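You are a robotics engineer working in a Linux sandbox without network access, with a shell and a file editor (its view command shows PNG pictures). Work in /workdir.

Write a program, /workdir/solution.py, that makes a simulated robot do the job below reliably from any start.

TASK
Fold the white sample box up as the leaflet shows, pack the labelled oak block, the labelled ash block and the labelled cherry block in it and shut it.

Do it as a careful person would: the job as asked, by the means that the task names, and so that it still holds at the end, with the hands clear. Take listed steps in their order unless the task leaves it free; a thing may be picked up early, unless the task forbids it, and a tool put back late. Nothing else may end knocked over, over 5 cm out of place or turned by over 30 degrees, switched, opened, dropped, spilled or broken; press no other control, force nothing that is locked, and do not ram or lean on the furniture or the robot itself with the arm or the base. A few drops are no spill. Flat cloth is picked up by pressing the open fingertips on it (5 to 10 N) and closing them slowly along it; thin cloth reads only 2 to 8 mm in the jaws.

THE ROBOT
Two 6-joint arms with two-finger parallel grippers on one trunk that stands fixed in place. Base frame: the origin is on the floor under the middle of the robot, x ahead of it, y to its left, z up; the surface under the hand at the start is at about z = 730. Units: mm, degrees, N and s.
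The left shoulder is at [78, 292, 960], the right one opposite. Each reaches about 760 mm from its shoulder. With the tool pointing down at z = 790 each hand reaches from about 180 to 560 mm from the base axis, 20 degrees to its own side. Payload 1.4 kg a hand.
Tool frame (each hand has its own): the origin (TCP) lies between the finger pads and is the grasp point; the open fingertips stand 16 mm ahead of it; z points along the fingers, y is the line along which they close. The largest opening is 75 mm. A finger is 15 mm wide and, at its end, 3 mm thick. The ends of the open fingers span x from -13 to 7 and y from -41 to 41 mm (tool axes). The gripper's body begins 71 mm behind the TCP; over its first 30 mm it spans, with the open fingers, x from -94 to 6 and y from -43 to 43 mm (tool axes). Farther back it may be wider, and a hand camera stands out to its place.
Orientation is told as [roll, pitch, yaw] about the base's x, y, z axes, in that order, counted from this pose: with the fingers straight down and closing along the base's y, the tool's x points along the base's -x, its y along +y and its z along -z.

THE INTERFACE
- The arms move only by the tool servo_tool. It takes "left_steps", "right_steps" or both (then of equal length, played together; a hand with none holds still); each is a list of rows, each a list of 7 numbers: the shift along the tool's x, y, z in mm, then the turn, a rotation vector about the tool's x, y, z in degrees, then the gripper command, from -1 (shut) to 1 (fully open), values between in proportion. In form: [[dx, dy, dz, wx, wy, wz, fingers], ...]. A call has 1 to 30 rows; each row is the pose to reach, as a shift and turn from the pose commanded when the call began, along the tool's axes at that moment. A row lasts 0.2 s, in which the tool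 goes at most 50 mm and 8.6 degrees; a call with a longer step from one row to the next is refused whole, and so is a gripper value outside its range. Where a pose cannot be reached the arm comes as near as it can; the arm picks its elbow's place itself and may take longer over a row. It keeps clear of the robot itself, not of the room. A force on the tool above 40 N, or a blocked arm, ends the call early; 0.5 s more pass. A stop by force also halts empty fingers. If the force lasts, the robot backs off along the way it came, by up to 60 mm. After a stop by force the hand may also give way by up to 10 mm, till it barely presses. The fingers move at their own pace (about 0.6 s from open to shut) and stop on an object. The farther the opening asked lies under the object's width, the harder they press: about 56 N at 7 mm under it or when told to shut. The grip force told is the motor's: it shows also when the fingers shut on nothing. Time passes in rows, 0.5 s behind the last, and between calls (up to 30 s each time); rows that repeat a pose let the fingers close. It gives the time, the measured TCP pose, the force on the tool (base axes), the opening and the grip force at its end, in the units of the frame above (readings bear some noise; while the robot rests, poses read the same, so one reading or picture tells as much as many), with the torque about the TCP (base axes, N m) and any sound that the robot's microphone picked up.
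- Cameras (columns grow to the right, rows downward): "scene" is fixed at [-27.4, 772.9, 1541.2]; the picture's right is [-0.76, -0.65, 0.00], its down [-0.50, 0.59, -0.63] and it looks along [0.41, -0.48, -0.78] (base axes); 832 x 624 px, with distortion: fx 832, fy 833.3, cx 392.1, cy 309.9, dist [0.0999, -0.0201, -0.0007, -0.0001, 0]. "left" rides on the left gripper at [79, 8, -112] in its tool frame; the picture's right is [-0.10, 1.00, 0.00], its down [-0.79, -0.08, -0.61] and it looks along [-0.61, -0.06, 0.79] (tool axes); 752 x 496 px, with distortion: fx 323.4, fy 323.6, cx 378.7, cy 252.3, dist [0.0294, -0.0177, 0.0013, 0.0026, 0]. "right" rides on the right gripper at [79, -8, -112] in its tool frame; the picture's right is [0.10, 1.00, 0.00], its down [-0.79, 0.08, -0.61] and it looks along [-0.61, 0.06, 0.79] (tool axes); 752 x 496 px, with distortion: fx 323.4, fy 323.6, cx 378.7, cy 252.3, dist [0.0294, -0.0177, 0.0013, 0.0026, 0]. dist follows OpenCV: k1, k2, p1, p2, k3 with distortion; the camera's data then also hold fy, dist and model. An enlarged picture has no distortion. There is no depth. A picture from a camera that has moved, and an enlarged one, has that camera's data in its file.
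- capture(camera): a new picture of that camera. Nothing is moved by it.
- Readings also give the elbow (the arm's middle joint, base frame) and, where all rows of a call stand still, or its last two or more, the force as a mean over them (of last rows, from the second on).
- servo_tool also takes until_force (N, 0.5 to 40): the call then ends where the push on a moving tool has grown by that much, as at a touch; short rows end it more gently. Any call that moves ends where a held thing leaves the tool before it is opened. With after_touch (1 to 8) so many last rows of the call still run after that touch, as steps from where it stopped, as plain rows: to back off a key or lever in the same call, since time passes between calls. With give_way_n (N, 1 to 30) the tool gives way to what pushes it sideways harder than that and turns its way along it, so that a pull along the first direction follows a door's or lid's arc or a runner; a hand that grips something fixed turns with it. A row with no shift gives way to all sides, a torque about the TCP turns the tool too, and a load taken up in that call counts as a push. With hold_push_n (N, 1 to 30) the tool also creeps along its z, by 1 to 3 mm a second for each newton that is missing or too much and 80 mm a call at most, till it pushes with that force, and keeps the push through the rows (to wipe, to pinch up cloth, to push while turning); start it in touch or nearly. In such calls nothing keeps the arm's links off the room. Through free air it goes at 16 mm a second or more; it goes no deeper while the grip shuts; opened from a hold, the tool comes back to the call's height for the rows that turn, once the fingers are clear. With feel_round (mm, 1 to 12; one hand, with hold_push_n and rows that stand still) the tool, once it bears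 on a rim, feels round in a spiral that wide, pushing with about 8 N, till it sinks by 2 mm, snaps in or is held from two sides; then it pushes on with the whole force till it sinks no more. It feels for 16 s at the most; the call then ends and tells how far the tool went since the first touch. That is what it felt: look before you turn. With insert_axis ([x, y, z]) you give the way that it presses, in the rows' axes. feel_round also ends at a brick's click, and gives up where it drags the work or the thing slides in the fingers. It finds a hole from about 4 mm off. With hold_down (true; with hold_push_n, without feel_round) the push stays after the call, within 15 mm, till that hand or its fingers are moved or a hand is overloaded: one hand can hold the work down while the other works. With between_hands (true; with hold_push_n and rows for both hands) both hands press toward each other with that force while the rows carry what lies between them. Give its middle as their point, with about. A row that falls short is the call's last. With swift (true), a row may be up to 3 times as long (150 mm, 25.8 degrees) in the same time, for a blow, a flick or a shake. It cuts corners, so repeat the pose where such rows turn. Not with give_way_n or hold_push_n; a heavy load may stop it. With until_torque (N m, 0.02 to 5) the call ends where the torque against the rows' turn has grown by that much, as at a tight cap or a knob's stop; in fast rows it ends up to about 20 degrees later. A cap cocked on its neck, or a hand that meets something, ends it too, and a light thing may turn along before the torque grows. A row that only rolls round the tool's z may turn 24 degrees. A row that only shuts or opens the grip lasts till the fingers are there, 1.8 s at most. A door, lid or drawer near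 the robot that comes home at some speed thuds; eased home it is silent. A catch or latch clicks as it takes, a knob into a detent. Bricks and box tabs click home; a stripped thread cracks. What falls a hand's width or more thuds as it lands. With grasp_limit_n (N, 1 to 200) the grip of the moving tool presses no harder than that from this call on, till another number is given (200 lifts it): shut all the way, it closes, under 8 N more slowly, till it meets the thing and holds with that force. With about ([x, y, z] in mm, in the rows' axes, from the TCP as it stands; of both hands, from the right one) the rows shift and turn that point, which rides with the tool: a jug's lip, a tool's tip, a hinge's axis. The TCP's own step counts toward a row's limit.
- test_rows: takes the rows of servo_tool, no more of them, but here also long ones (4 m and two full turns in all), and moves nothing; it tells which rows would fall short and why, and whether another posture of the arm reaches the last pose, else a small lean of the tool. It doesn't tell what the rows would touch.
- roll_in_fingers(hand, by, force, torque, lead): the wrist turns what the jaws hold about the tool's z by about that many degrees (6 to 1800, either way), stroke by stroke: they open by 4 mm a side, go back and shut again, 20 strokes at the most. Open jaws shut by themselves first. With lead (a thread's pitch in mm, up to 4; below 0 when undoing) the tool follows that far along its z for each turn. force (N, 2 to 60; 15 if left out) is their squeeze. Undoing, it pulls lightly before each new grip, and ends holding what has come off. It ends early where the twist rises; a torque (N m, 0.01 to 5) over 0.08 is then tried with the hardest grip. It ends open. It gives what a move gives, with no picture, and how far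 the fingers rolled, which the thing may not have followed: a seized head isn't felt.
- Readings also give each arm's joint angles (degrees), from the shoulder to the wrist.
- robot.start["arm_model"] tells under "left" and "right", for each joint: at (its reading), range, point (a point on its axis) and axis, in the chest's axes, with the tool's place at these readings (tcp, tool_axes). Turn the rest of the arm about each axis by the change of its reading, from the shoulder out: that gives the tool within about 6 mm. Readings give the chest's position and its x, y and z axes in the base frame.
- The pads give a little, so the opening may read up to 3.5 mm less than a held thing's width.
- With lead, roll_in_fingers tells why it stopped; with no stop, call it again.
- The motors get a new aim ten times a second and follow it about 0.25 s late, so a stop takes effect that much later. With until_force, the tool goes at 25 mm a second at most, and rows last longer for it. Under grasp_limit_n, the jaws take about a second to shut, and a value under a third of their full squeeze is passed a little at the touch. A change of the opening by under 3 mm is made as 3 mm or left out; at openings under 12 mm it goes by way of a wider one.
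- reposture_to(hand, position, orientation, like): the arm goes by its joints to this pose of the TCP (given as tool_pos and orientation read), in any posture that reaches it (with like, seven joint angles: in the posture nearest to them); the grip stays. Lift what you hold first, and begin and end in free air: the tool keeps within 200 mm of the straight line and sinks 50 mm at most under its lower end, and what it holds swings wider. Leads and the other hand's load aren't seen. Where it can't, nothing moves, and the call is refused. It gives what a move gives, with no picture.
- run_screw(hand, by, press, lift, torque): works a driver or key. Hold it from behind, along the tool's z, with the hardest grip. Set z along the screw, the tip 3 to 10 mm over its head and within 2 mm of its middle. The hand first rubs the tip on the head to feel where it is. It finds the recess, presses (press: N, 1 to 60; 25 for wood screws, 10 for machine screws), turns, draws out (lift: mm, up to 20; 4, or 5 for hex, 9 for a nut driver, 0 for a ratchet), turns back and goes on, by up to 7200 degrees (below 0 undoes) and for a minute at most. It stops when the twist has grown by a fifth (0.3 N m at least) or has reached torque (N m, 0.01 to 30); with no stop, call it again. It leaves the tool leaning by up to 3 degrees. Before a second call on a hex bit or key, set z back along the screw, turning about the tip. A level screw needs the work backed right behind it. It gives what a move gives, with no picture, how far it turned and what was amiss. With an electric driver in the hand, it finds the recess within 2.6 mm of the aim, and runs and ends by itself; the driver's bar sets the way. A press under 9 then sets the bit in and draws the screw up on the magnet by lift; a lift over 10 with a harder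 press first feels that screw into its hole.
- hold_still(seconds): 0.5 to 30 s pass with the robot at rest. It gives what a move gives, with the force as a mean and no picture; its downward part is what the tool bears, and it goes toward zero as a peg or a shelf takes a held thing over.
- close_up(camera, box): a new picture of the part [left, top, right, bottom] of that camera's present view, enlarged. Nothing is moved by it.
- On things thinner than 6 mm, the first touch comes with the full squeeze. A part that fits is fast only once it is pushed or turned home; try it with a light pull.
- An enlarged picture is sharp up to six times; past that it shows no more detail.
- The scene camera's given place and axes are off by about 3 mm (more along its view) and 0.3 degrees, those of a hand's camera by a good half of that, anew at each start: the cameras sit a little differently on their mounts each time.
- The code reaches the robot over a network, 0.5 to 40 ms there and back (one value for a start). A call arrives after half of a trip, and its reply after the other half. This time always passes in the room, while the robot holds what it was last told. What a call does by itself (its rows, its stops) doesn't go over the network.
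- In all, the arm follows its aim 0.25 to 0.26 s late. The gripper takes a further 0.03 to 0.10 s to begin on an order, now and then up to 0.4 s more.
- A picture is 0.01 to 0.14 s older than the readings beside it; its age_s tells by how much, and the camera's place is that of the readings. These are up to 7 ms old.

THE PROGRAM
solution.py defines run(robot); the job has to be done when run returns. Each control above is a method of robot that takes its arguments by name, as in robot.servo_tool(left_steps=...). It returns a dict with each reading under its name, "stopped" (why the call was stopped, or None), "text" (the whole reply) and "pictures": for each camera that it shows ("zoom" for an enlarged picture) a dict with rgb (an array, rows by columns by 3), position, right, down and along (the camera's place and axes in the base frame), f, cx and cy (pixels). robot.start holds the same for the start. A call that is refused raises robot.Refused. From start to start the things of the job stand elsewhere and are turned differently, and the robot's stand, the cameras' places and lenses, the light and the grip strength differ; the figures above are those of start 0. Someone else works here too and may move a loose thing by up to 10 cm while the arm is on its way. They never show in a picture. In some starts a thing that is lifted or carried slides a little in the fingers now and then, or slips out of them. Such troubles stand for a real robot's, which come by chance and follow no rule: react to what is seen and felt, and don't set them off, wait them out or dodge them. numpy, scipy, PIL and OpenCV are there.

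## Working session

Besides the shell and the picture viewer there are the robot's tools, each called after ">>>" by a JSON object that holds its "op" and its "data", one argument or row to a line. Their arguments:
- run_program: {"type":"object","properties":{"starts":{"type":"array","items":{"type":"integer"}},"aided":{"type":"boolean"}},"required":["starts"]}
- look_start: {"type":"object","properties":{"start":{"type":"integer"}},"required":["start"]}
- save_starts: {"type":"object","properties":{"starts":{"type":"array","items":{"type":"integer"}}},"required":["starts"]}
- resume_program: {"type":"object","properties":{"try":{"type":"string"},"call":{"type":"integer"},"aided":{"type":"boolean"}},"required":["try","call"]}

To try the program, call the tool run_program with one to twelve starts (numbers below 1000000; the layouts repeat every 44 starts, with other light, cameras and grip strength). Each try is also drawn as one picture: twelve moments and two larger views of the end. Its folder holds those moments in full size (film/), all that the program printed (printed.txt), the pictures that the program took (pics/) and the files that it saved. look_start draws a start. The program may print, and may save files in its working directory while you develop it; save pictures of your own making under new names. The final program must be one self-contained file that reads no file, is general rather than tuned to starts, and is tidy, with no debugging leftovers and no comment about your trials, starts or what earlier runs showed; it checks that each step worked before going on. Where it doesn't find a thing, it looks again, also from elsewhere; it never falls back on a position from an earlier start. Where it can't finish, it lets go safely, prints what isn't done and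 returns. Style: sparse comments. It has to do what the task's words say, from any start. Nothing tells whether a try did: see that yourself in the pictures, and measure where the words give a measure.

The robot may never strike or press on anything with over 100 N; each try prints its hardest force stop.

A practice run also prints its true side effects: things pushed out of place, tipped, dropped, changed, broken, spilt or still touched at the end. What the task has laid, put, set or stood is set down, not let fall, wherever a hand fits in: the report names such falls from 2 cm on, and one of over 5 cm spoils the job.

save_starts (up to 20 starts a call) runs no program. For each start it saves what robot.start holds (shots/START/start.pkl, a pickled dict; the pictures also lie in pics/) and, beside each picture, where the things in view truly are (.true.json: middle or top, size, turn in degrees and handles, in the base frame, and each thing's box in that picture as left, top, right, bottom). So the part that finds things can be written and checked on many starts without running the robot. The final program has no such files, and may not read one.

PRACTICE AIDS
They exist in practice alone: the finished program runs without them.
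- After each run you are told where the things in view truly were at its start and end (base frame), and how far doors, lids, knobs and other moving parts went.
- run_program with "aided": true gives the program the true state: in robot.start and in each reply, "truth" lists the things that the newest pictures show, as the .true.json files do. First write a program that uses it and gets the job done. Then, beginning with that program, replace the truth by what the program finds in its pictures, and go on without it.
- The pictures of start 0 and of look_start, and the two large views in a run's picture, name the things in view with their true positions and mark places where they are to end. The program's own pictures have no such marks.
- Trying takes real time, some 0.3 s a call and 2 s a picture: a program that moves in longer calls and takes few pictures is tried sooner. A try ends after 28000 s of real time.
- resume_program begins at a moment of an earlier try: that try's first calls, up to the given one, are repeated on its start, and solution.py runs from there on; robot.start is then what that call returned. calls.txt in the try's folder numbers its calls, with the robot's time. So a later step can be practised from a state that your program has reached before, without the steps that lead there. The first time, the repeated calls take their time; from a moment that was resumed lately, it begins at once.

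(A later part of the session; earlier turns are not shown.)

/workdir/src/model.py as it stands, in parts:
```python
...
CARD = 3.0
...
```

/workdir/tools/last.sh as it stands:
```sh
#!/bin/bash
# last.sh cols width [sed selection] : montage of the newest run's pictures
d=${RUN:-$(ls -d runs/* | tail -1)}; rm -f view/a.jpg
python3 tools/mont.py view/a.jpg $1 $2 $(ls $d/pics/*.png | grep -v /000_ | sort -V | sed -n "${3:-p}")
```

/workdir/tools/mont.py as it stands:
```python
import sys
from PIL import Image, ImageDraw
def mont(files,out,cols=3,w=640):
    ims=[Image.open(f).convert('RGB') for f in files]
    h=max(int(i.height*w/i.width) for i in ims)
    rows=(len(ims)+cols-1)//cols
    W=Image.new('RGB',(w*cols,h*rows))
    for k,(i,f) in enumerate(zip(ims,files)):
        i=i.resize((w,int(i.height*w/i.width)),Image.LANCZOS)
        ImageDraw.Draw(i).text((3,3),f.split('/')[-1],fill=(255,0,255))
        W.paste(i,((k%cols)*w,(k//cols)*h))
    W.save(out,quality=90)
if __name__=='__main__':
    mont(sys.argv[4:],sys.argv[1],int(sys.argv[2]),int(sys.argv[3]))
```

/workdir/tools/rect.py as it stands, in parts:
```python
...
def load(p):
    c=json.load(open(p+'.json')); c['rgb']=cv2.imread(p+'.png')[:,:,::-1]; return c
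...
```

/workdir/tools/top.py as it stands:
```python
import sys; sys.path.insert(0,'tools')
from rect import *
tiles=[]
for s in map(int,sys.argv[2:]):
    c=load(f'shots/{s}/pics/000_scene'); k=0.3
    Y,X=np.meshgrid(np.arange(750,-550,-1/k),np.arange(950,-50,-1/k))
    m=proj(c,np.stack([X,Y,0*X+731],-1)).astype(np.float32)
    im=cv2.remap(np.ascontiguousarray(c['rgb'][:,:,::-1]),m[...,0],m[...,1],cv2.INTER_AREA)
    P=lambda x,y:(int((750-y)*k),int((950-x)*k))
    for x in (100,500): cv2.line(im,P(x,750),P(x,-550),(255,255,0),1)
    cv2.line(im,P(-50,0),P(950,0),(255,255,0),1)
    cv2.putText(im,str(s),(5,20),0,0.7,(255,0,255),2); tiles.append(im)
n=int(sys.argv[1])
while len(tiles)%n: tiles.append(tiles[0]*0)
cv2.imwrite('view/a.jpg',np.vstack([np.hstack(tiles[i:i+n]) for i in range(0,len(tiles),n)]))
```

View /workdir/view/a.jpg

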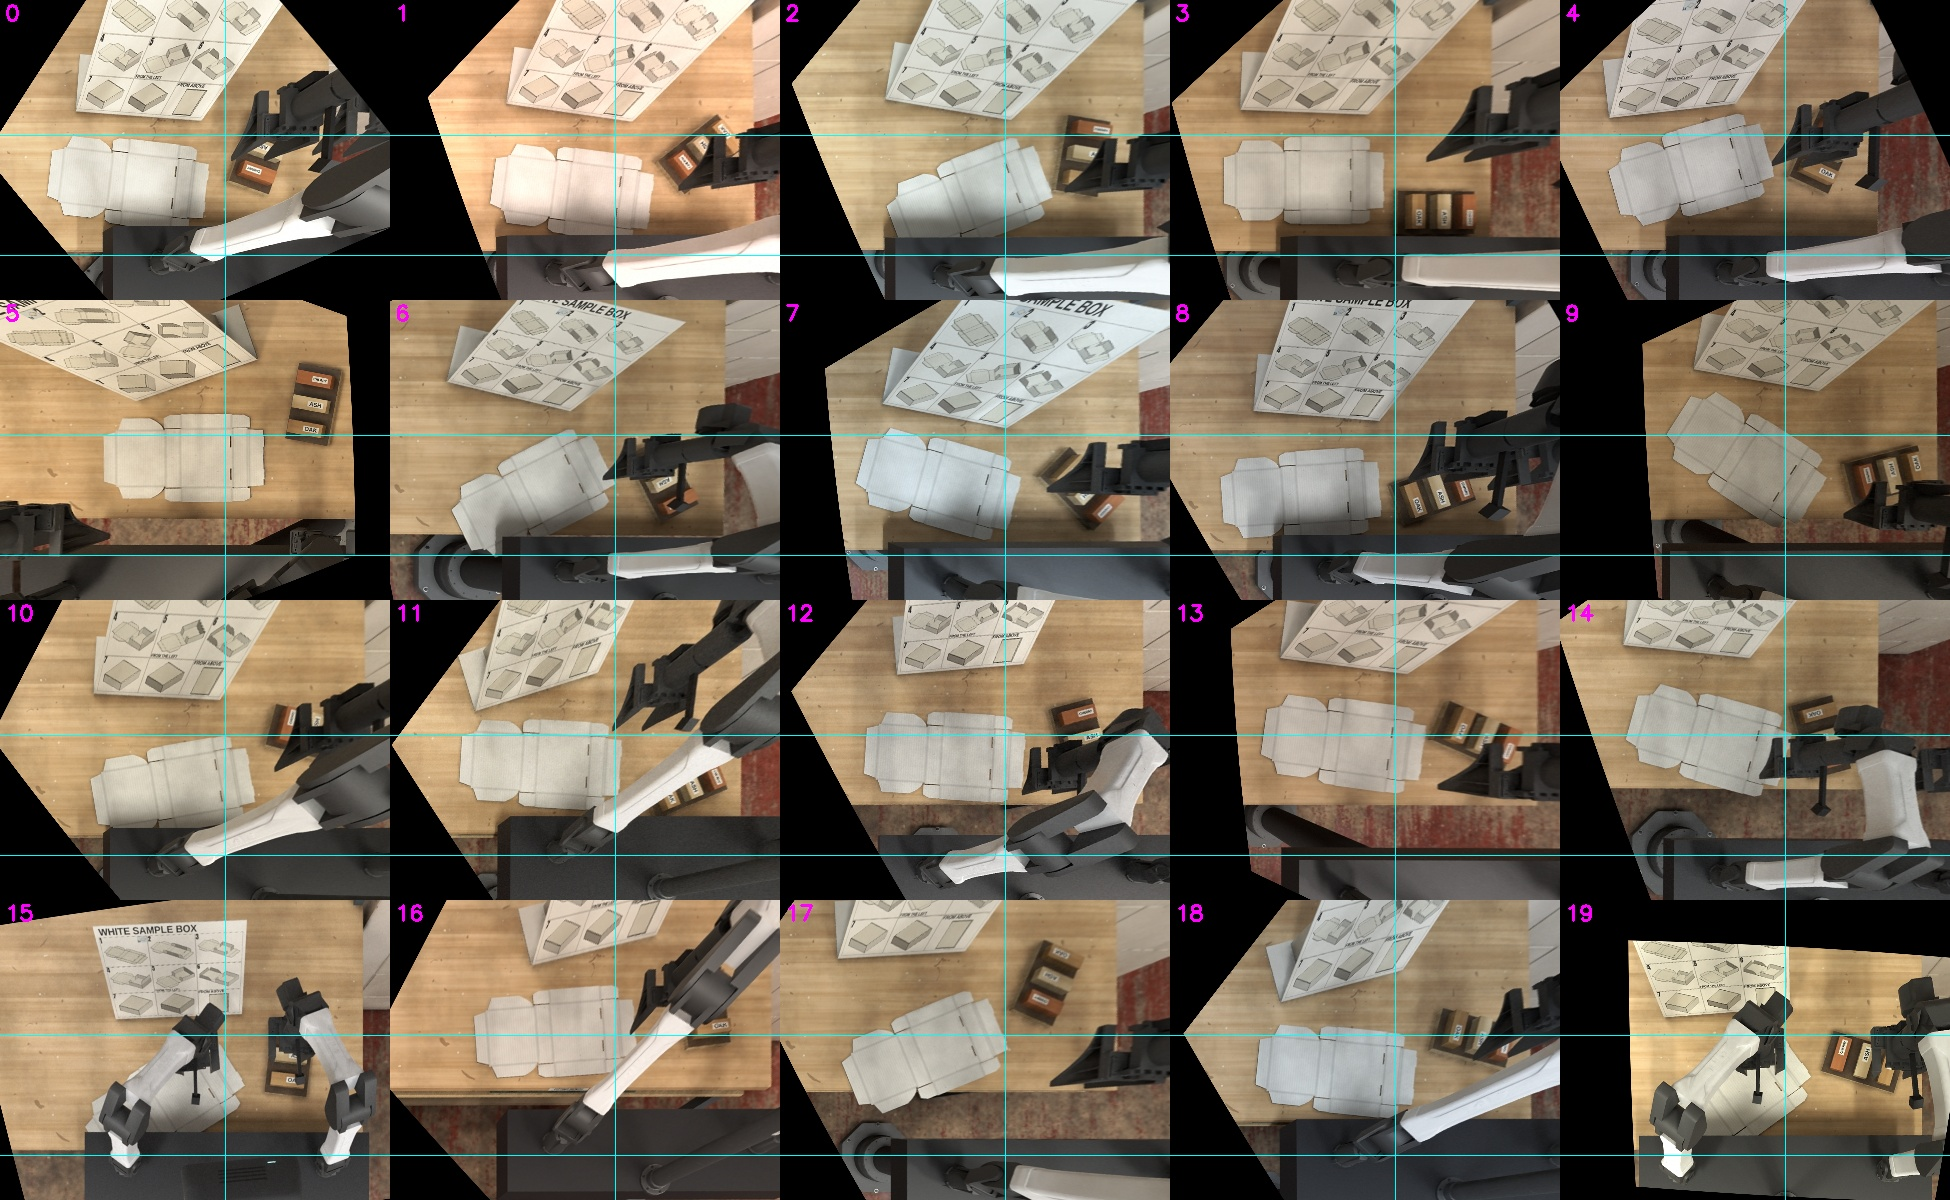

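```bash
cd /workdir
cat > src/core.py <<'EOF'
"""Folds the sample box, packs the three blocks in it and shuts it."""
from collections import namedtuple

import cv2
import numpy as np
from scipy.ndimage import map_coordinates
from scipy.optimize import least_squares

TABLE = 730.0
UP = np.array([0.0, 0.0, 1.0])
NONE = np.zeros(3)


class Trouble(Exception):
    """A step that could not be done."""


# ---------------------------------------------------------------- geometry

def vec(*values):
    return np.array(values, float)


def unit(v):
    return np.asarray(v, float) / np.linalg.norm(v)


def rv(degrees):
    return cv2.Rodrigues(np.radians(np.asarray(degrees, float)))[0]


def turn_of(R):
    w = vec(R[2, 1] - R[1, 2], R[0, 2] - R[2, 0], R[1, 0] - R[0, 1]) / 2
    sine, cosine = np.linalg.norm(w), (np.trace(R) - 1) / 2
    if cosine < -0.99:
        return np.degrees(cv2.Rodrigues(np.ascontiguousarray(R))[0].ravel())
    return np.degrees(w * (np.arctan2(sine, cosine) / sine if sine > 1e-9 else 1.0))


def T(R=np.eye(3), p=NONE):
    M = np.eye(4)
    M[:3, :3] = R
    M[:3, 3] = p
    return M


def inv(M):
    return T(M[:3, :3].T, -M[:3, :3].T @ M[:3, 3])


def apply(M, points):
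    return np.asarray(points, float) @ M[:3, :3].T + M[:3, 3]


def about(point, degrees):
    R = rv(degrees)
    return T(R, point - R @ point)


def squared(R):
    U, _, V = np.linalg.svd(R)
    return U @ V


def blend(A, B, share):
    R = A[:3, :3] @ rv(turn_of(A[:3, :3].T @ B[:3, :3]) * share)
    return T(R, A[:3, 3] + (B[:3, 3] - A[:3, 3]) * share)


def gap(A, B):
    return np.linalg.norm(B[:3, 3] - A[:3, 3]), np.linalg.norm(turn_of(A[:3, :3].T @ B[:3, :3]))


def flat_pose(x, y, yaw, z=TABLE):
    return T(rv([0, 0, yaw]), [x, y, z])


def yaw_of(M):
    return np.degrees(np.arctan2(M[1, 0], M[0, 0]))


def wrap(angle, period=360.0):
    return (angle + period / 2) % period - period / 2


def cos(degrees):
    return np.cos(np.radians(degrees))


def sin(degrees):
    return np.sin(np.radians(degrees))


# ---------------------------------------------------------------- the arms

DOWN = np.diag([-1.0, 1.0, -1.0])
TIP = vec(1.5, 0, 16)
JOINTS = [0, 1, 3, 4, 5, 6]
STIFFNESS = np.radians([80, 80, 80, 10, 10, 10])  # N m per degree
FRICTION = vec(0.27, 0.85, 0.4, 0.6, 0.55, 0.38)  # degrees of lag

# A pose of the tool, the force it is to exert at the tool point `at`, and its opening.
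Aim = namedtuple('Aim', 'pose force at opening', defaults=(NONE, TIP, None))


def placed(point, R, at=TIP):
    return T(R, np.asarray(point, float) - R @ at)


def pointing_down(yaw):
    return rv([0, 0, yaw]) @ DOWN


class Kinematics:
    def __init__(self, model, chest):
        self.axes = np.array([unit(a) for a in np.array(model['axis'])[JOINTS]])
        self.points = np.array(model['point'])[JOINTS] + chest
        self.zero = np.array(model['at'])[JOINTS]
        self.limits = np.array(model['range'], float)[JOINTS]
        self.tool = T(squared(np.array(model['tool_axes']).T), np.array(model['tcp']) + chest)

    def chain(self, q):
        """The tool's pose, and each joint's axis and a point on it."""
        M, axes, points = np.eye(4), [], []
        for axis, point, angle in zip(self.axes, self.points, q - self.zero):
            axes.append(M[:3, :3] @ axis)
            points.append(apply(M, point))
            M = M @ about(point, axis * angle)
        return M @ self.tool, np.array(axes), np.array(points)

    def pose(self, q):
        return self.chain(q)[0]

    def torques(self, q, force, at):
        M, axes, points = self.chain(q)
        return np.cross(axes, apply(M, at) - points) @ force / 1000

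    def solve(self, goal, q):
        """Joint angles for the goal, found from q on, and by how much they miss it."""
        for _ in range(25):
            M, axes, points = self.chain(q)
            error = np.r_[goal[:3, 3] - M[:3, 3], 3 * turn_of(goal[:3, :3] @ M[:3, :3].T)]
            if np.abs(error).max() < 0.02:
                break
            J = np.c_[np.radians(np.cross(axes, M[:3, 3] - points)), 3 * axes].T
            step = np.linalg.solve(J.T @ J + 0.01 * np.eye(6), J.T @ error)
            q = q + step * min(1.0, 25 / np.abs(step).max())
        return q, np.abs(error).max()

    def slack(self, q):
        return min((q - self.limits[:, 0]).min(), (self.limits[:, 1] - q).min())


class Arm:
    """Plans in true coordinates and makes up for joint offsets, friction and softness."""

    def __init__(self, cell, hand):
        start = cell.robot.start
        self.cell, self.hand = cell, hand
        self.kin = Kinematics(start['arm_model'][hand], vec(0, 0, round(start['chest position'][2])))
        self.offset, self.bias, self.lag = np.zeros(6), np.zeros(6), FRICTION.copy()
        self.opening = self.read('opening')
        self.restart()

    def read(self, name):
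        return self.cell.reply[f'{self.hand}_{name}']

    def joints(self):
        return np.array(self.read('joint angles'))[JOINTS]

    def read_pose(self):
        roll, pitch, yaw = self.read('orientation')
        return T(rv([0, 0, yaw]) @ rv([0, pitch, 0]) @ rv([roll, 0, 0]) @ DOWN, self.read('tool_pos'))

    def restart(self):
        self.sent, self.q = self.read_pose(), self.joints()
        self.side, self.torque = np.zeros(6), np.zeros(6)

    def pose(self):
        return self.kin.pose(self.joints() + self.offset)

    def goal(self):
        return self.kin.pose(self.q + self.offset)

    def command(self, q, torque):
        self.side = np.clip(self.side + (q - self.q) / 0.05, -1, 1)
        self.q, self.torque = q, torque
        return self.kin.pose(q + self.bias + self.lag * self.side + torque / STIFFNESS), self.opening

    def move(self, *aims, step=30.0, turn=6.0, hold=0, **options):
        """Goes through the aims in straight lines; False if the arm was stopped."""
        rows = []
        for aim in aims:
            aim = aim if isinstance(aim, Aim) else Aim(aim)
            A, B, torque = self.goal() @ T(p=aim.at), aim.pose @ T(p=aim.at), self.torque
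            change = np.abs(self.kin.torques(self.q, aim.force, aim.at) - torque).max()
            count = int(np.ceil(max(*np.divide(gap(A, B), (step, turn)), change / 1.5, 1.0) - 0.01))
            self.opening = self.opening if aim.opening is None else aim.opening
            for share in np.arange(1, count + 1) / count:
                q, miss = self.kin.solve(blend(A, B, share) @ T(p=-aim.at), self.q + self.offset)
                q = q - self.offset
                if miss > 2 or self.kin.slack(q) < -1:
                    self.cell.unreachable(self, q, miss)
                rows.append(self.command(q, torque + share * (self.kin.torques(q, aim.force, aim.at) - torque)))
        return self.send(rows + rows[-1:] * hold, **options)

    def swing(self, q, pace=7.0):
        start = self.q
        count = int(np.ceil(max(np.abs((q - start) / [0.8, 0.8, 1, 1, 1, 1.2]).max() / pace, 1)))
        return self.send([self.command(start + (q - start) * (i + 1) / count, np.zeros(6)) for i in range(count)])

    def grip(self, opening, hold=0, **options):
        self.opening = opening
        return self.send([self.command(self.q, self.torque)] * (1 + hold), **options)

    def settle(self, within=1.0):
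        """In free air, corrects what the readings say is left of the way."""
        for _ in range(3):
            shift, turn = gap(self.pose() @ T(p=TIP), self.goal() @ T(p=TIP))
            if shift < within and turn < 0.5 * within:
                return
            error = self.q - self.joints()
            short = error * self.side > 0
            self.bias += np.where(short, 0.6 * error, 0.4 * error)
            self.lag = np.clip(self.lag + 0.4 * error * self.side, 0.4 * FRICTION, 2 * FRICTION)
            self.side = np.where(~short & (np.abs(error) > 0.12), np.sign(error), self.side)
            self.send([self.command(self.q, self.torque)])

    def send(self, rows, **options):
        steps, last = [], self.sent
        for pose, opening in rows:
            count = int(max(np.divide(gap(last, pose), (49.0, 8.4)))) + 1
            steps += [(blend(last, pose, (i + 1) / count), opening) for i in range(count)]
            last = pose
        for first in range(0, len(steps), 30):
            back, table = inv(self.sent), []
            for self.sent, opening in steps[first:first + 30]:
                D = back @ self.sent
                table.append([float(x) for x in (*D[:3, 3], *turn_of(D[:3, :3]), opening / 37.5 - 1)])
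            reply = self.cell.reply = self.cell.robot.servo_tool(**{self.hand + '_steps': table}, **options)
            if reply['stopped'] or any('out of reach' in key for key in reply):
                self.restart()
                return False
        return True
EOF
cat > src/dbg.py <<'EOF'

# ---------------------------------------------------------------- dev harness
import pickle, glob, os
np.set_printoptions(suppress=True,linewidth=170,precision=1)
OFF={'left':np.array([0.36,-0.28,0.77,-1.22,0.29,0.64]),'right':np.array([-1.17,1.29,-0.38,1.31,-1.01,2.7])}
class Spy:
    def __init__(s,robot):
        s.r=robot; s.start=robot.start; s.Refused=robot.Refused; s.log=[]; s.truth={}; s.cell=None; s.note(s.start)
    def note(s,r):
        for t in r.get('truth') or []: s.truth[t['name'].replace('white sample box ','')]=t
    def __getattr__(s,name):
        def call(**kw):
            r=getattr(s.r,name)(**kw); s.note(r)
            d={k:v for k,v in r.items() if k not in('pictures','text')}; d['kind']=name+' '+kw.get('camera','')
            d['arms']={h:{k:np.copy(v) for k,v in vars(a).items() if k in('offset','bias','lag','opening','sent','q','side','torque')} for h,a in s.cell.arms.items()}
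            d['box']=s.cell.box.copy(); s.log.append(d)
            extra=[k for k in r if not k.startswith(('left_','right_','chest','time','text','pictures','stopped','truth','stops','left joints','right joints'))]
            if r.get('stopped') or extra: print('  !!',len(s.log),r.get('stopped'),{k:r[k] for k in extra})
            return r
        return call
class Cell:
    def __init__(s,robot,resume=None):
        s.robot=robot; robot.cell=s; s.reply=robot.start; s.box=flat_pose(336.2,246,-6.5)
        if 'arm_model' not in robot.start or resume:
            st=pickle.load(open('/workdir/shots/0/start.pkl','rb')); robot.start={**st,**{k:v for k,v in robot.start.items() if k!='pictures'}}; s.reply=robot.start
        s.arms={h:Arm(s,h) for h in('left','right')}
        for h,a in s.arms.items(): a.offset=OFF[h].copy()
        if resume:
            L=pickle.load(open(f'/workdir/runs/{resume}/log.pkl','rb')); k=int(np.argmin([abs(d['time']-robot.start['time']) for d in L]))
            robot.log=L[:k+1]; print('resumed at',k+1,L[k]['time'],robot.start['time']); s.box=L[k]['box']
            for h,a in s.arms.items():
                for n,v in L[k]['arms'][h].items(): setattr(a,n,v if v.ndim else float(v))
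    def unreachable(s,arm,q,miss): print('  unreachable',arm.hand,q,round(miss,1))
def look(c,cam='left',tag='',fix=True):
    if cam=='scene': c.robot.capture(camera='scene')
    elif isinstance(cam,str): c.robot.capture(camera=cam)
    else:
        P,half=cam; k=c.robot.start['pictures']['scene']; d=apply(c.box,P)-k['position']; z=d@k['along']
        x=k['f']*(d@k['right'])/z+k['cx']; y=k['f']*(d@k['down'])/z+k['cy']; h=k['f']*half/z
        c.robot.close_up(camera='scene',box=[int(max(0,x-h*4/3)),int(max(0,y-h)),int(min(832,x+h*4/3)),int(min(624,y+h))])
    now={t['name'].replace('white sample box ',''):t for t in c.robot.log[-1].get('truth') or []}; b=now.get('white sample box')
    short=lambda n:n.replace('right ','+').replace('left ','-').replace(' wall','').replace('lid wing','wing').replace('front ear','fe').replace('back ear','be')
    print(len(c.robot.log),tag,' '.join(f"{short(n)}={t['now']:.0f}" for n,t in now.items() if 'now' in t and abs(t['now'])>0.4),(b['centre'],b['yaw'],b['tilt']) if b else '')
    if b and fix: c.box=flat_pose(*b['centre'][:2],b['yaw'])
def show(c,a,tag='',at=TIP):
    I=inv(c.box); p=apply(I@a.pose(),at); g=apply(I@a.goal(),at)
    print(len(c.robot.log),tag,a.hand[0],'at',p,'err',p-g,'F',-I[:3,:3]@a.read('force'),'g',a.read('opening'),a.read('grasp_force'))
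RESUME=None
def run(robot):
    spy=Spy(robot)
    try: main(Cell(spy,RESUME))
    finally: pickle.dump(spy.log,open('log.pkl','wb'))
EOF
cat > src/fold.py <<'EOF'

# ---------------------------------------------------------------- folding

def reachable(arm, poses, margin=3.0):
    """Joint angles for the first pose, if the arm can go through all of them."""
    q = arm.q + arm.offset
    q[5] = 0.0
    first = None
    for pose in poses:
        q, miss = arm.kin.solve(pose, q)
        if first is None:
            q[5] = wrap(q[5])
            first = q - arm.offset
        if miss > 0.5 or arm.kin.slack(q - arm.offset) < margin:
            return None
    return first


def travel(arm, pose, height=95.0):
    """Up, across and down to the pose."""
    def raised(M):
        return T(p=UP * max(0.0, TABLE + height - apply(M, TIP)[2])) @ M
    q = reachable(arm, [raised(pose)], 0.0)
    if q is None:
        raise Trouble('a pose is out of reach')
    arm.move(raised(arm.goal()))
    arm.swing(q)
    if gap(raised(pose), pose)[0] > 1:
        arm.move(pose)


class Pinch:
    """One finger stands on the panel by a crease while the other lifts the flap by its edge."""

    def __init__(self, cell, arm, crease, out, length, flip):
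        self.cell, self.arm, self.length = cell, arm, length
        self.crease, self.out = vec(*crease, CARD), vec(*out, 0)
        self.axis = np.cross(self.out, UP)
        self.R = pointing_down(np.degrees(np.arctan2(out[1], out[0])) + 90 * flip)
        self.inward = -np.sign(self.out @ self.R[:, 1])

    def aim(self, inset, tilt, opening, lift=0.0, press=0.0, command=None):
        at = TIP + vec(0, self.inward * opening / 2, 0)
        pose = placed(self.crease - self.out * inset + UP * lift, rv(self.axis * tilt) @ self.R, at)
        return Aim(self.cell.box @ pose, -UP * press, at, opening if command is None else command)

    def stroke(self, angle, inset, tilt, press=26.0, squeeze=14.0):
        arm, L = self.arm, self.length
        level = -3.2 if angle < 20 else 0.0
        wide = min(75.0, inset + L * cos(angle) + 9)
        arm.move(self.aim(inset, level, wide, lift=6), step=15)
        arm.settle()
        arm.move(self.aim(inset, level, wide), self.aim(inset, level, wide, press=press), step=3)
        width = inset + L * cos(angle)
        arm.move(self.aim(inset, level, width, press=press, command=0), hold=4, grasp_limit_n=squeeze)
        show(self.cell, arm, 'shut', self.aim(inset, level, arm.read('opening')).at)
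        height = L * sin(angle)
        aims = []
        for t in np.arange(3.0, tilt + 0.1, 3.0):
            width = inset * cos(t) + np.sqrt(max(L ** 2 - (height + inset * sin(t)) ** 2, 0))
            aims.append(self.aim(inset, t + level, width, press=press, command=0))
        arm.move(*aims)
        show(self.cell, arm, 'top %.1f' % width, aims[-1].at); look(self.cell, arm.hand, fix=False)
        wide = min(75.0, width + 25)
        arm.move(self.aim(inset + 4, t + level, wide, lift=4))
        arm.move(self.aim(inset + 4, 0, wide, lift=10))

    def finish(self, angle, lean, squeeze=14.0):
        arm, L = self.arm, self.length
        wide = min(75.0, 14 + L * cos(angle) + 12)
        arm.move(self.aim(14, 0, wide, lift=6), step=15)
        arm.move(self.aim(14, 0, wide), self.aim(14, 0, wide, press=8), step=3)
        arm.move(self.aim(8, 0, wide / 2, press=8, command=0), self.aim(1.5, 0, 3, press=6, command=0), step=4, hold=4, grasp_limit_n=squeeze)
        show(self.cell, arm, 'pinched'); look(self.cell, arm.hand, fix=False)
        arm.move(self.aim(1.5, lean, 3, press=5, command=0), turn=4)
        show(self.cell, arm, 'leant'); look(self.cell, arm.hand, fix=False)
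        arm.move(self.aim(3, lean / 2, 24, lift=5))
        arm.move(self.aim(10, 0, 24, lift=65))
EOF
cat > tools/mk.sh <<'EOF'
#!/bin/bash
cat src/core.py src/model.py src/fold.py src/dbg.py "$@" > solution.py; python3 -m py_compile solution.py
EOF
chmod +x tools/mk.sh
cat > exp/e6.py <<'EOF'
def angle(c,n): return c.robot.truth[n]['now']
def fold(c,a,name,crease,out,L,lean,tilt1=33):
    best=None
    for flip in (1,-1):
        p=Pinch(c,a,crease,out,L,flip); q=reachable(a,[p.aim(5,0,60,lift=90).pose,p.aim(5,0,60).pose,p.aim(5,35,60).pose])
        if q is not None and (best is None or abs(q[5])<best[0]): best=(abs(q[5]),p)
    p=best[1]; a.opening=60
    travel(a,p.aim(5,0,60,lift=70).pose); look(c,a.hand)
    p.stroke(0,6,tilt1); look(c,a.hand)
    for _ in range(2):
        th=angle(c,name)
        if th>55: break
        p.stroke(th,min(28,66-L*cos(th)),27 if th>15 else 30,press=22,squeeze=10); look(c,a.hand)
    p.finish(angle(c,name),lean); look(c,a.hand)
def main(c):
    L=c.arms['left']
    fold(c,L,'right side',(96.5,0),(1,0),47,15)
    fold(c,L,'left side',(-96.5,0),(-1,0),47,22)
    look(c,'scene')
EOF
tools/mk.sh exp/e6.py
```

```text
(no output)
```

>>> {"op": "run_program", "data": {
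  "starts": [0],
  "aided": true
}}

```text
start 0: the program crashed; ended at 52 s after 44 calls; force stops 0; side effects: none; picture: runs/013_start0/film.png
truly, at the start (base frame, mm): white sample box middle [336.0, 246.0, 731.0], turned -7.0 degrees; labelled oak block middle [517.0, -143.0, 751.0], turned 71.0 degrees; white sample box inside top [336.0, 248.0, 733.0], turned -7.0 degrees; labelled ash block middle [441.0, -117.0, 751.0], turned 71.0 degrees; labelled cherry block middle [366.0, -90.0, 751.0], turned 71.0 degrees; order board middle [441.0, -117.0, 736.0], turned 71.0 degrees; white sample box inner wall middle [317.0, 82.0, 731.0], turned to 0.0 degrees (shut 90.0, open 0.0); white sample box front wall middle [324.0, 136.0, 731.0], turned to -0.0 degrees (shut 90.0, open 0.0); white sample box wall top middle [320.0, 109.0, 731.0], turned to -0.0 degrees (shut 90.0, open 0.0); white sample box left front ear middle [204.0, 148.0, 731.0], turned to -0.0 degrees (shut 90.0, open 0.0); white sample box left side middle [216.0, 260.0, 731.0], turned to 0.0 degrees (shut 90.0, open 0.0); white sample box right front ear middle [443.0, 121.0, 731.0], turned to -0.0 degrees (shut 90.0, open 0.0); white sample box right side middle [456.0, 232.0, 731.0], turned to 0.0 degrees (shut 90.0, open 0.0); white sample box back wall middle [349.0, 356.0, 731.0], turned to -0.0 degrees (shut 90.0, open 0.0); white sample box left back ear middle [229.0, 369.0, 731.0], turned to 0.0 degrees (shut 90.0, open 0.0); white sample box right back ear middle [469.0, 342.0, 731.0], turned to 0.0 degrees (shut 90.0, open 0.0)
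truly, at the end (base frame, mm): white sample box middle [260.0, 264.0, 732.0], turned -14.0 degrees; labelled oak block middle [517.0, -143.0, 751.0], turned 71.0 degrees; white sample box inside top [260.0, 266.0, 733.0], turned -14.0 degrees; labelled ash block middle [441.0, -117.0, 751.0], turned 71.0 degrees; labelled cherry block middle [366.0, -90.0, 751.0], turned 71.0 degrees; white sample box right side middle [376.0, 236.0, 738.0], turned to 15.1 degrees (shut 90.0, open 0.0); white sample box right back ear middle [402.0, 343.0, 738.0], turned to -0.1 degrees (shut 90.0, open 0.0); white sample box right front ear middle [350.0, 127.0, 738.0], turned to -0.1 degrees (shut 90.0, open 0.0); white sample box back wall middle [285.0, 372.0, 732.0], turned to -0.0 degrees (shut 90.0, open 0.0); white sample box front wall middle [234.0, 156.0, 732.0], turned to 0.2 degrees (shut 90.0, open 0.0); white sample box wall top middle [227.0, 130.0, 732.0], turned to -0.0 degrees (shut 90.0, open 0.0); white sample box inner wall middle [221.0, 104.0, 732.0], turned to -0.0 degrees (shut 90.0, open 0.0); white sample box right lid wing middle [418.0, 452.0, 732.0], turned to 0.5 degrees (shut 90.0, open 0.0); order board middle [441.0, -117.0, 736.0], turned 71.0 degrees; white sample box left side middle [142.0, 292.0, 732.0], turned to 0.3 degrees (shut 90.0, open 0.0); white sample box lid middle [310.0, 474.0, 732.0], turned to 0.0 degrees (shut 90.0, open 0.0)
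truly, parts that move: white sample box inner wall turns from 90 (shut) to 0 (open) degrees: 0 at the start, 0 to 0 on the way, -0 at the end; white sample box front wall turns from 90 (shut) to 0 (open) degrees: -0 at the start, -0 to 0.2 on the way, 0.2 at the end; white sample box wall top turns from 90 (shut) to 0 (open) degrees: -0 at the start, -0 to -0 on the way, -0 at the end; white sample box left front ear turns from 90 (shut) to 0 (open) degrees: -0 at the start, -0 to -0 on the way, -0 at the end; white sample box left side turns from 90 (shut) to 0 (open) degrees: 0 at the start, 0 to 0.3 on the way, 0.3 at the end; white sample box right front ear turns from 90 (shut) to 0 (open) degrees: -0 at the start, -0.1 to -0 on the way, -0.1 at the end; white sample box right side turns from 90 (shut) to 0 (open) degrees: 0 at the start, 0 to 32.9 on the way, 15.1 at the end; white sample box back wall turns from 90 (shut) to 0 (open) degrees: -0 at the start, -0 to -0 on the way, -0 at the end
  !! 4 None {'taken': ''}
4   ([336.0, 246.0, 731.0], -7.0, 0)
10 shut l at [95.2 -3.9 -1.2] err [ 3.4 -3.9 -4.2] F [ -1.4  -0.7 -21.1] g 50.4 16.1
11 top 51.9 l at [79.  -4.5 -7.1] err [-11.5  -4.5 -10.1] F [ -2.1  -1.7 -18.1] g 31.3 0.1
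  !! 12 None {'taken': ''}
12  +side=9 ([332.0, 246.0, 731.0], -7.0, 0)
  !! 15 None {'taken': ''}
15  +side=9 ([328.0, 248.0, 732.0], -8.0, 0)
21 shut l at [84.2 -2.2 -1. ] err [ 4.4 -2.2 -3.8] F [ -1.7   0.9 -17.4] g 60.4 9.4
22 top 60.8 l at [67.4 -5.7 -7.2] err [ -9.6  -5.7 -10.2] F [-2.7 -0.8 -9.4] g 24.2 0.0
  !! 23 None {'taken': ''}
23  +side=12 ([319.0, 249.0, 731.0], -9.0, 0)
  !! 26 None {'taken': ''}
26  +side=12 ([312.0, 251.0, 732.0], -9.0, 0)
30 shut l at [83.2 -3.4 -0.5] err [ 4.3 -3.4 -3.3] F [ -3.3  -0.7 -14.6] g 61.1 10.1
31 top 60.0 l at [66.6 -4.6 -5. ] err [-9.9 -4.6 -8. ] F [-5.1  0.1 -8.3] g 39.8 0.0
  !! 32 None {'taken': ''}
32  +side=13 ([295.0, 255.0, 731.0], -11.0, 0)
  !! 35 None {'taken': ''}
35  +side=13 ([288.0, 256.0, 732.0], -12.0, 0)
38 pinched l at [103.4  -3.1   4.7] err [ 6.9 -3.1  1.7] F [-6.6 -0.1  0.5] g 35.3 5.3
  !! 39 None {'taken': ''}
39  +side=18 ([267.0, 262.0, 731.0], -14.0, 0)
40 leant l at [102.3  -2.3  12.6] err [ 5.8 -2.3  9.2] F [ -3.5   0.1 -10. ] g 32.6 10.4
  !! 41 None {'taken': ''}
41  +side=33 ([267.0, 262.0, 731.0], -14.0, 0)
  !! 44 None {'taken': ''}
44  +side=15 +wing=0 ([260.0, 264.0, 732.0], -14.0, 0)
Traceback (most recent call last):
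  File "solution.py", line 451, in run
    try: main(Cell(spy,RESUME))
         ~~~~^^^^^^^^^^^^^^^^^^
  File "solution.py", line 470, in main
    fold(c,L,'left side',(-96.5,0),(-1,0),47,22)
    ~~~~^^^^^^^^^^^^^^^^^^^^^^^^^^^^^^^^^^^^^^^^
  File "solution.py", line 459, in fold
    p=best[1]; a.opening=60
      ~~~~^^^
TypeError: 'NoneType' object is not subscriptable
```

```bash
cd /workdir; sed -i "s/'left joints','right joints'/'left joints','right joints','taken'/" src/dbg.py; tools/last.sh 3 600 '2,10p'
```

```text
(no output)
```

View /workdir/view/a.jpg

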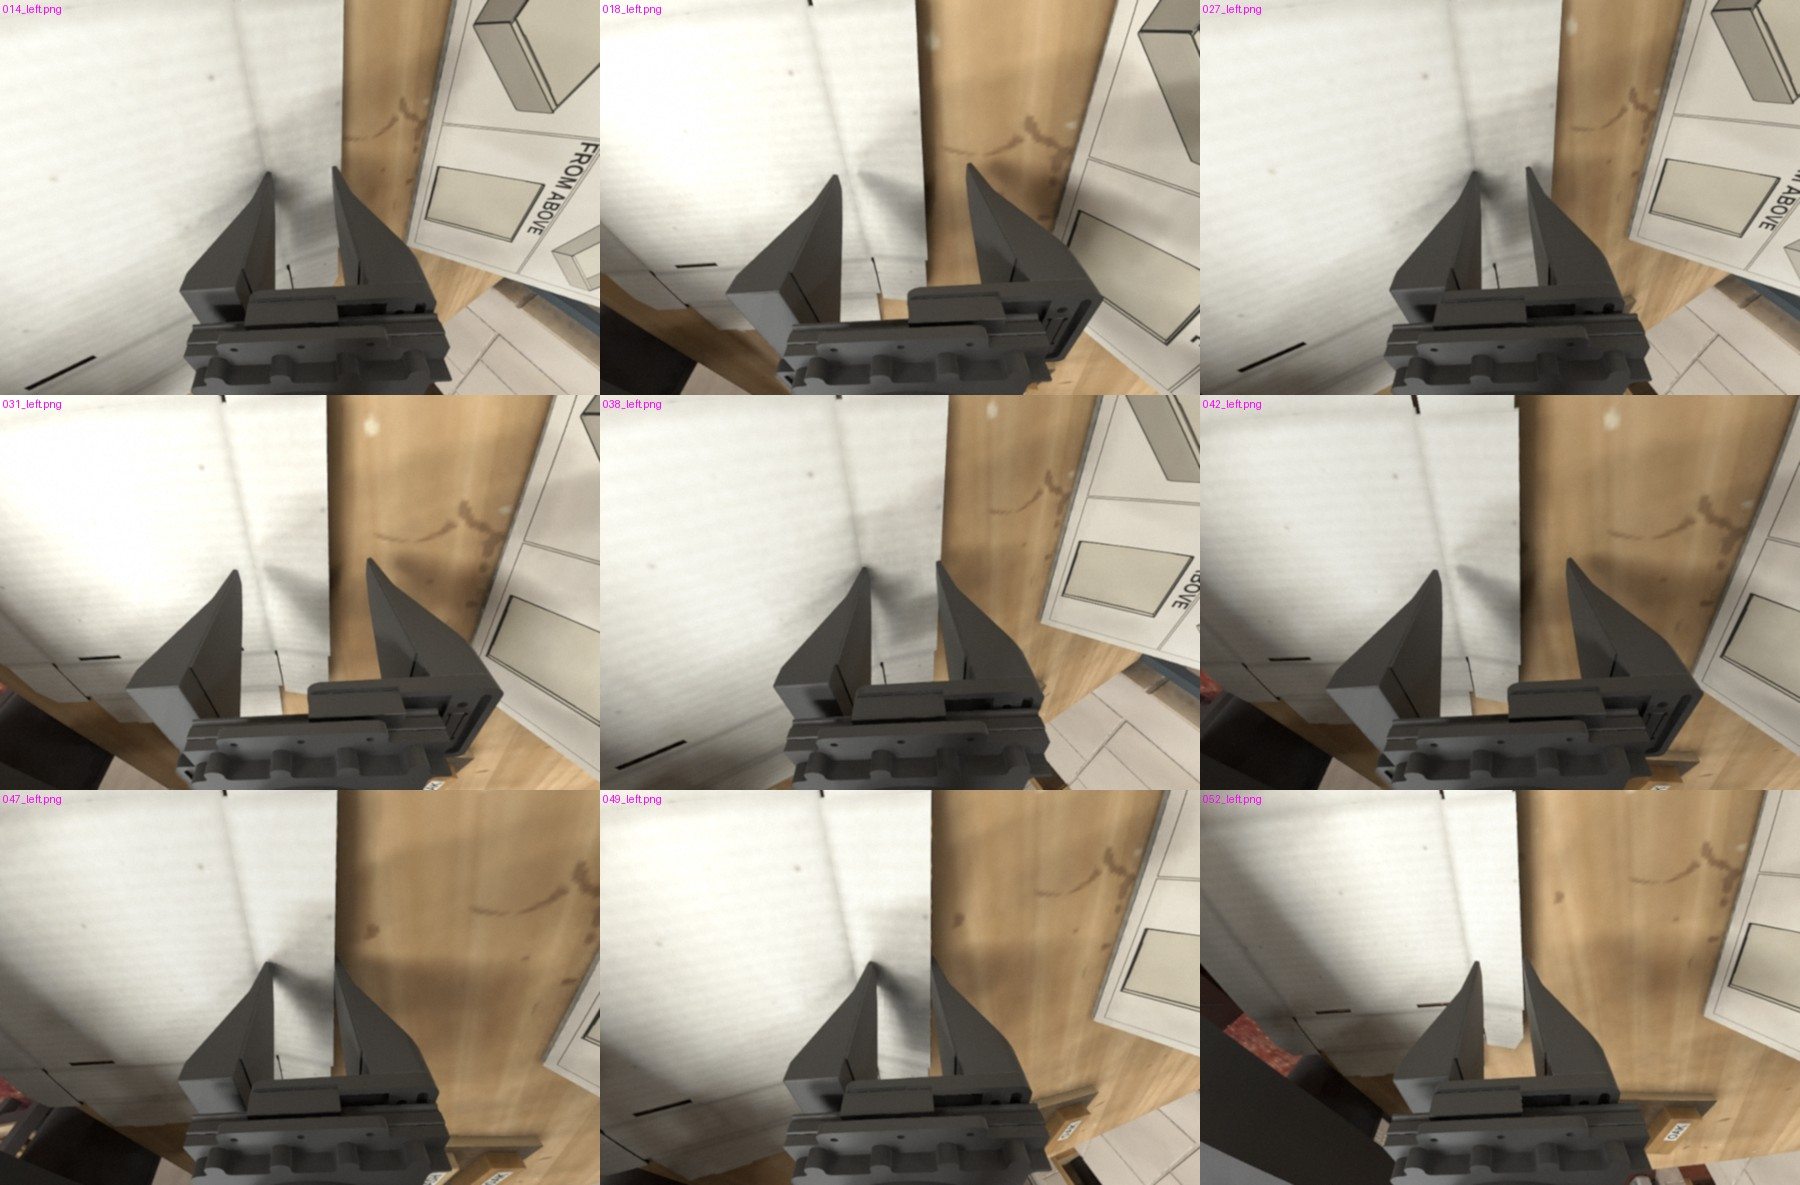

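```bash
cd /workdir; cat > exp/e7.py <<'EOF'
def angle(c,n): return c.robot.truth[n]['now']
def slow(c,a,p,th,inset,tmax,press,G):
    L=p.length; level=-3.2; wide=min(75.0, inset + L*cos(th)+9)
    a.move(p.aim(inset,level,wide,lift=6),step=15); a.settle()
    a.move(p.aim(inset,level,wide),p.aim(inset,level,wide,press=press),step=3)
    w=inset+L*cos(th)
    a.move(p.aim(inset,level,w,press=press,command=0),hold=4,grasp_limit_n=G)
    for t in range(0,tmax+1,4):
        w=a.read('opening')
        if t: a.move(p.aim(inset,t+level,w,press=press,command=0),turn=2)
        show(c,a,str(t),p.aim(inset,0,a.read('opening')).at); print('    tq',c.box[:3,:3].T@a.read('ft_torque')*10,end=' '); look(c,a.hand,fix=False)
        if a.read('grasp_force')<1: break
    w=a.read('opening')
    a.move(p.aim(inset,t+level,w,lift=3,command=0)); a.move(p.aim(inset+10,t+level,75,lift=8)); a.move(p.aim(inset+10,0,75,lift=15)); look(c,a.hand)
def main(c):
    a=c.arms['left']; p=Pinch(c,a,(96.5,0),(1,0),47,-1); a.opening=60
    travel(a,p.aim(5,0,60,lift=70).pose)
    slow(c,a,p,0,20,16,28,14)
    slow(c,a,p,angle(c,'right side'),20,36,28,14)
EOF
tools/mk.sh exp/e7.py
```

```text
(no output)
```

>>> {"op": "run_program", "data": {
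  "starts": [0],
  "aided": true
}}

```text
start 0: the program ran to its end; ended at 41 s after 45 calls; force stops 0; side effects: none; picture: runs/014_start0/film.png
truly, at the start (base frame, mm): white sample box middle [336.0, 246.0, 731.0], turned -7.0 degrees; labelled oak block middle [517.0, -143.0, 751.0], turned 71.0 degrees; white sample box inside top [336.0, 248.0, 733.0], turned -7.0 degrees; labelled ash block middle [441.0, -117.0, 751.0], turned 71.0 degrees; labelled cherry block middle [366.0, -90.0, 751.0], turned 71.0 degrees; order board middle [441.0, -117.0, 736.0], turned 71.0 degrees; white sample box inner wall middle [317.0, 82.0, 731.0], turned to 0.0 degrees (shut 90.0, open 0.0); white sample box front wall middle [324.0, 136.0, 731.0], turned to -0.0 degrees (shut 90.0, open 0.0); white sample box wall top middle [320.0, 109.0, 731.0], turned to -0.0 degrees (shut 90.0, open 0.0); white sample box left front ear middle [204.0, 148.0, 731.0], turned to -0.0 degrees (shut 90.0, open 0.0); white sample box left side middle [216.0, 260.0, 731.0], turned to 0.0 degrees (shut 90.0, open 0.0); white sample box right front ear middle [443.0, 121.0, 731.0], turned to -0.0 degrees (shut 90.0, open 0.0); white sample box right side middle [456.0, 232.0, 731.0], turned to 0.0 degrees (shut 90.0, open 0.0); white sample box back wall middle [349.0, 356.0, 731.0], turned to -0.0 degrees (shut 90.0, open 0.0); white sample box left back ear middle [229.0, 369.0, 731.0], turned to 0.0 degrees (shut 90.0, open 0.0); white sample box right back ear middle [469.0, 342.0, 731.0], turned to 0.0 degrees (shut 90.0, open 0.0)
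truly, at the end (base frame, mm): white sample box middle [332.0, 246.0, 732.0], turned -7.0 degrees; labelled oak block middle [517.0, -143.0, 751.0], turned 71.0 degrees; white sample box inside top [332.0, 248.0, 733.0], turned -7.0 degrees; labelled ash block middle [441.0, -117.0, 751.0], turned 71.0 degrees; labelled cherry block middle [366.0, -90.0, 751.0], turned 71.0 degrees; white sample box right side middle [451.0, 231.0, 736.0], turned to 10.8 degrees (shut 90.0, open 0.0); white sample box right back ear middle [465.0, 341.0, 736.0], turned to 0.0 degrees (shut 90.0, open 0.0); white sample box right front ear middle [437.0, 120.0, 736.0], turned to 0.0 degrees (shut 90.0, open 0.0); white sample box back wall middle [346.0, 356.0, 731.0], turned to -0.0 degrees (shut 90.0, open 0.0); white sample box front wall middle [318.0, 137.0, 732.0], turned to 0.1 degrees (shut 90.0, open 0.0); white sample box wall top middle [315.0, 109.0, 732.0], turned to -0.0 degrees (shut 90.0, open 0.0); white sample box inner wall middle [312.0, 83.0, 732.0], turned to -0.0 degrees (shut 90.0, open 0.0); box leaflet middle [661.0, 278.0, 863.0], turned -94.0 degrees; white sample box right lid wing middle [469.0, 450.0, 732.0], turned to 0.0 degrees (shut 90.0, open 0.0); white sample box left side middle [212.0, 261.0, 732.0], turned to 0.0 degrees (shut 90.0, open 0.0); order board middle [441.0, -117.0, 736.0], turned 71.0 degrees
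truly, parts that move: white sample box inner wall turns from 90 (shut) to 0 (open) degrees: 0 at the start, 0 to 0 on the way, -0 at the end; white sample box front wall turns from 90 (shut) to 0 (open) degrees: -0 at the start, -0 to 0.1 on the way, 0.1 at the end; white sample box wall top turns from 90 (shut) to 0 (open) degrees: -0 at the start, -0 to -0 on the way, -0 at the end; white sample box left front ear turns from 90 (shut) to 0 (open) degrees: -0 at the start, -0 to -0 on the way, -0 at the end; white sample box left side turns from 90 (shut) to 0 (open) degrees: 0 at the start, 0 to 0 on the way, 0 at the end; white sample box right front ear turns from 90 (shut) to 0 (open) degrees: -0 at the start, -0 to -0 on the way, 0 at the end; white sample box right side turns from 90 (shut) to 0 (open) degrees: 0 at the start, 0 to 28.1 on the way, 10.8 at the end; white sample box back wall turns from 90 (shut) to 0 (open) degrees: -0 at the start, -0 to -0 on the way, -0 at the end
9 0 l at [84.7 -3.6 -1.3] err [ 5.6 -3.6 -4.2] F [ -2.4   0.7 -22.1] g 61.9 10.0
    tq [ 1.7  8.4 -0.4] 10   ([338.0, 246.0, 731.0], -6.0, 0)
11 4 l at [83.4 -3.8 -1.4] err [ 6.8 -3.8 -4.4] F [ -0.3  -1.5 -22.2] g 61.7 8.2
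    tq [ 0.4  8.8 -1. ] 12  +side=6 ([338.0, 246.0, 731.0], -6.0, 0)
13 8 l at [82.5 -3.8 -1.2] err [ 5.8 -3.8 -4.2] F [ -3.6  -1.1 -20.9] g 61.3 15.2
    tq [0.5 8.7 0.3] 14  +side=11 ([338.0, 246.0, 731.0], -6.0, 0)
15 12 l at [82.  -4.1 -1.2] err [ 5.4 -4.1 -4.3] F [ -4.2  -0.5 -20.2] g 61.0 13.7
    tq [1.4 8.3 0.6] 16  +side=16 ([338.0, 246.0, 731.0], -6.0, 0)
17 16 l at [79.7 -3.1 -1.3] err [ 3.  -3.1 -4.4] F [ -4.6  -0.3 -19.9] g 60.5 10.7
    tq [0.1 8.6 0. ] 18  +side=21 ([338.0, 246.0, 731.0], -6.0, 0)
22  +side=4 ([336.0, 246.0, 731.0], -7.0, 0)
26 0 l at [84.6 -3.1 -1.5] err [ 5.1 -3.1 -4.4] F [  0.3  -1.2 -21.6] g 60.7 14.5
    tq [1.9 6.5 0.4] 27  +side=4 ([337.0, 246.0, 731.0], -7.0, 0)
28 4 l at [83.7 -4.1 -1.5] err [ 7.1 -4.1 -4.5] F [ -3.8   0.  -20.6] g 60.4 12.6
    tq [0.1 8.9 0.3] 29  +side=10 ([337.0, 246.0, 731.0], -7.0, 0)
30 8 l at [82.2 -4.2 -1.7] err [ 5.6 -4.2 -4.7] F [ -4.2  -0.6 -21.3] g 60.2 12.0
    tq [1.1 9.1 0.1] 31  +side=13 ([337.0, 246.0, 731.0], -7.0, 0)
32 12 l at [80.5 -4.  -1.8] err [ 3.9 -4.  -4.8] F [ -5.2  -0.3 -20.1] g 59.9 9.9
    tq [0.9 8.3 0.1] 33  +side=17 ([337.0, 246.0, 731.0], -7.0, 0)
34 16 l at [80.5 -3.7 -1.8] err [ 3.3 -3.7 -5. ] F [ -4.7  -1.9 -18.2] g 58.3 9.9
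    tq [ 0.1  6.9 -0.4] 35  +side=23 ([337.0, 246.0, 731.0], -7.0, 0)
36 20 l at [80.3 -3.6 -1.9] err [ 3.1 -3.6 -5.1] F [ -7.   -1.4 -17.3] g 56.8 9.6
    tq [ 0.2  5.6 -0.1] 37  +side=27 ([337.0, 246.0, 731.0], -7.0, 0)
38 24 l at [83.2 -4.5 -1.5] err [ 3.9 -4.5 -5.6] F [ -3.8   0.  -20.4] g 50.8 3.8
    tq [0.6 4.5 0. ] 39  +side=28 ([334.0, 246.0, 731.0], -7.0, 0)
40 28 l at [83.4 -5.  -1.9] err [-2.4 -5.  -9.2] F [ -5.3  -0.3 -14.2] g 30.4 0.0
    tq [1.2 0.4 1. ] 41  +side=11 ([334.0, 246.0, 731.0], -7.0, 0)
45  +side=11 ([332.0, 246.0, 732.0], -7.0, 0)
```

```bash
cd /workdir; python3 - <<'EOF'
s=open('src/fold.py').read()
a=s.index("    def aim(self"); b=s.index("    def finish")
s=s[:a]+'''    def aim(self, inset, tilt, opening, lift=0.0, press=0.0, command=None, pull=0.0):
        at = TIP + vec(0, self.inward * opening / 2, 0)
        pose = placed(self.crease - self.out * inset + UP * lift, rv(self.axis * tilt) @ self.R, at)
        force = self.cell.box[:3, :3] @ (-UP * press - self.out * pull)
        return Aim(self.cell.box @ pose, force, at, opening if command is None else command)

    def stroke(self, angle, tilt, press=28.0, squeeze=14.0, pull=0.0, pace=3.0):
        arm, L = self.arm, self.length
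        level = -2.8 if angle < 2 else -1.5
        inset = min(32.0, 69 - L * cos(angle))
        arm.move(self.aim(inset, level, 75, lift=6), step=15)
        arm.settle()
        arm.move(self.aim(inset, level, 75), self.aim(inset, level, 75, press=press), step=3)
        arm.move(self.aim(inset, level, 70, press=press, command=0), hold=5, grasp_limit_n=squeeze)
        width = arm.read('opening')
        inset = width - L * cos(angle)
        show(self.cell, arm, 'shut', self.aim(inset, level, width).at)
        height = L * sin(angle)
        aims = []
        for t in np.arange(pace, tilt + 0.1, pace):
            width = inset * cos(t) + np.sqrt(max(L ** 2 - (height + inset * sin(t)) ** 2, 0))
            aims.append(self.aim(inset, t + level, width, press=press, command=0, pull=pull * min(1, t / 12)))
        arm.move(*aims)
        show(self.cell, arm, 'top %.1f' % width, aims[-1].at); look(self.cell, arm.hand, fix=False)
        arm.move(self.aim(inset, t + level, width, press=12, command=0), self.aim(inset, t + level, width, lift=2, command=0))
        arm.move(self.aim(inset + 4, t + level, 75, lift=6), self.aim(inset + 4, 0, 75, lift=12))

'''+s[b:]
open('src/fold.py','w').write(s)
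EOF
cat > exp/e6.py <<'EOF'
def angle(c,n): return c.robot.truth[n]['now']
def fold(c,a,name,crease,out,L,lean,**kw):
    best=None
    for flip in (1,-1):
        p=Pinch(c,a,crease,out,L,flip); q=reachable(a,[p.aim(5,0,60,lift=90).pose,p.aim(5,0,60).pose,p.aim(5,35,60).pose])
        if q is not None and (best is None or abs(q[5])<best[0]): best=(abs(q[5]),p)
    p=best[1]; a.opening=75
    travel(a,p.aim(20,0,75,lift=70).pose); look(c,a.hand,name)
    p.stroke(0,18); look(c,a.hand)
    for _ in range(2):
        th=angle(c,name)
        if th>55: break
        p.stroke(th,30,**kw); look(c,a.hand)
    if angle(c,name)>45: p.finish(angle(c,name),lean); look(c,a.hand)
def main(c):
    L=c.arms['left']
    fold(c,L,'right side',(96.5,0),(1,0),47,15,squeeze=8,pull=5)
    fold(c,L,'right lid wing',(92.2,230),(1,0),39.5,22,squeeze=6,pull=0)
    fold(c,L,'left lid wing',(-92.2,230),(-1,0),39.5,22,squeeze=11,pull=7)
    look(c,'scene')
EOF
tools/mk.sh exp/e6.py
```

```text
(no output)
```

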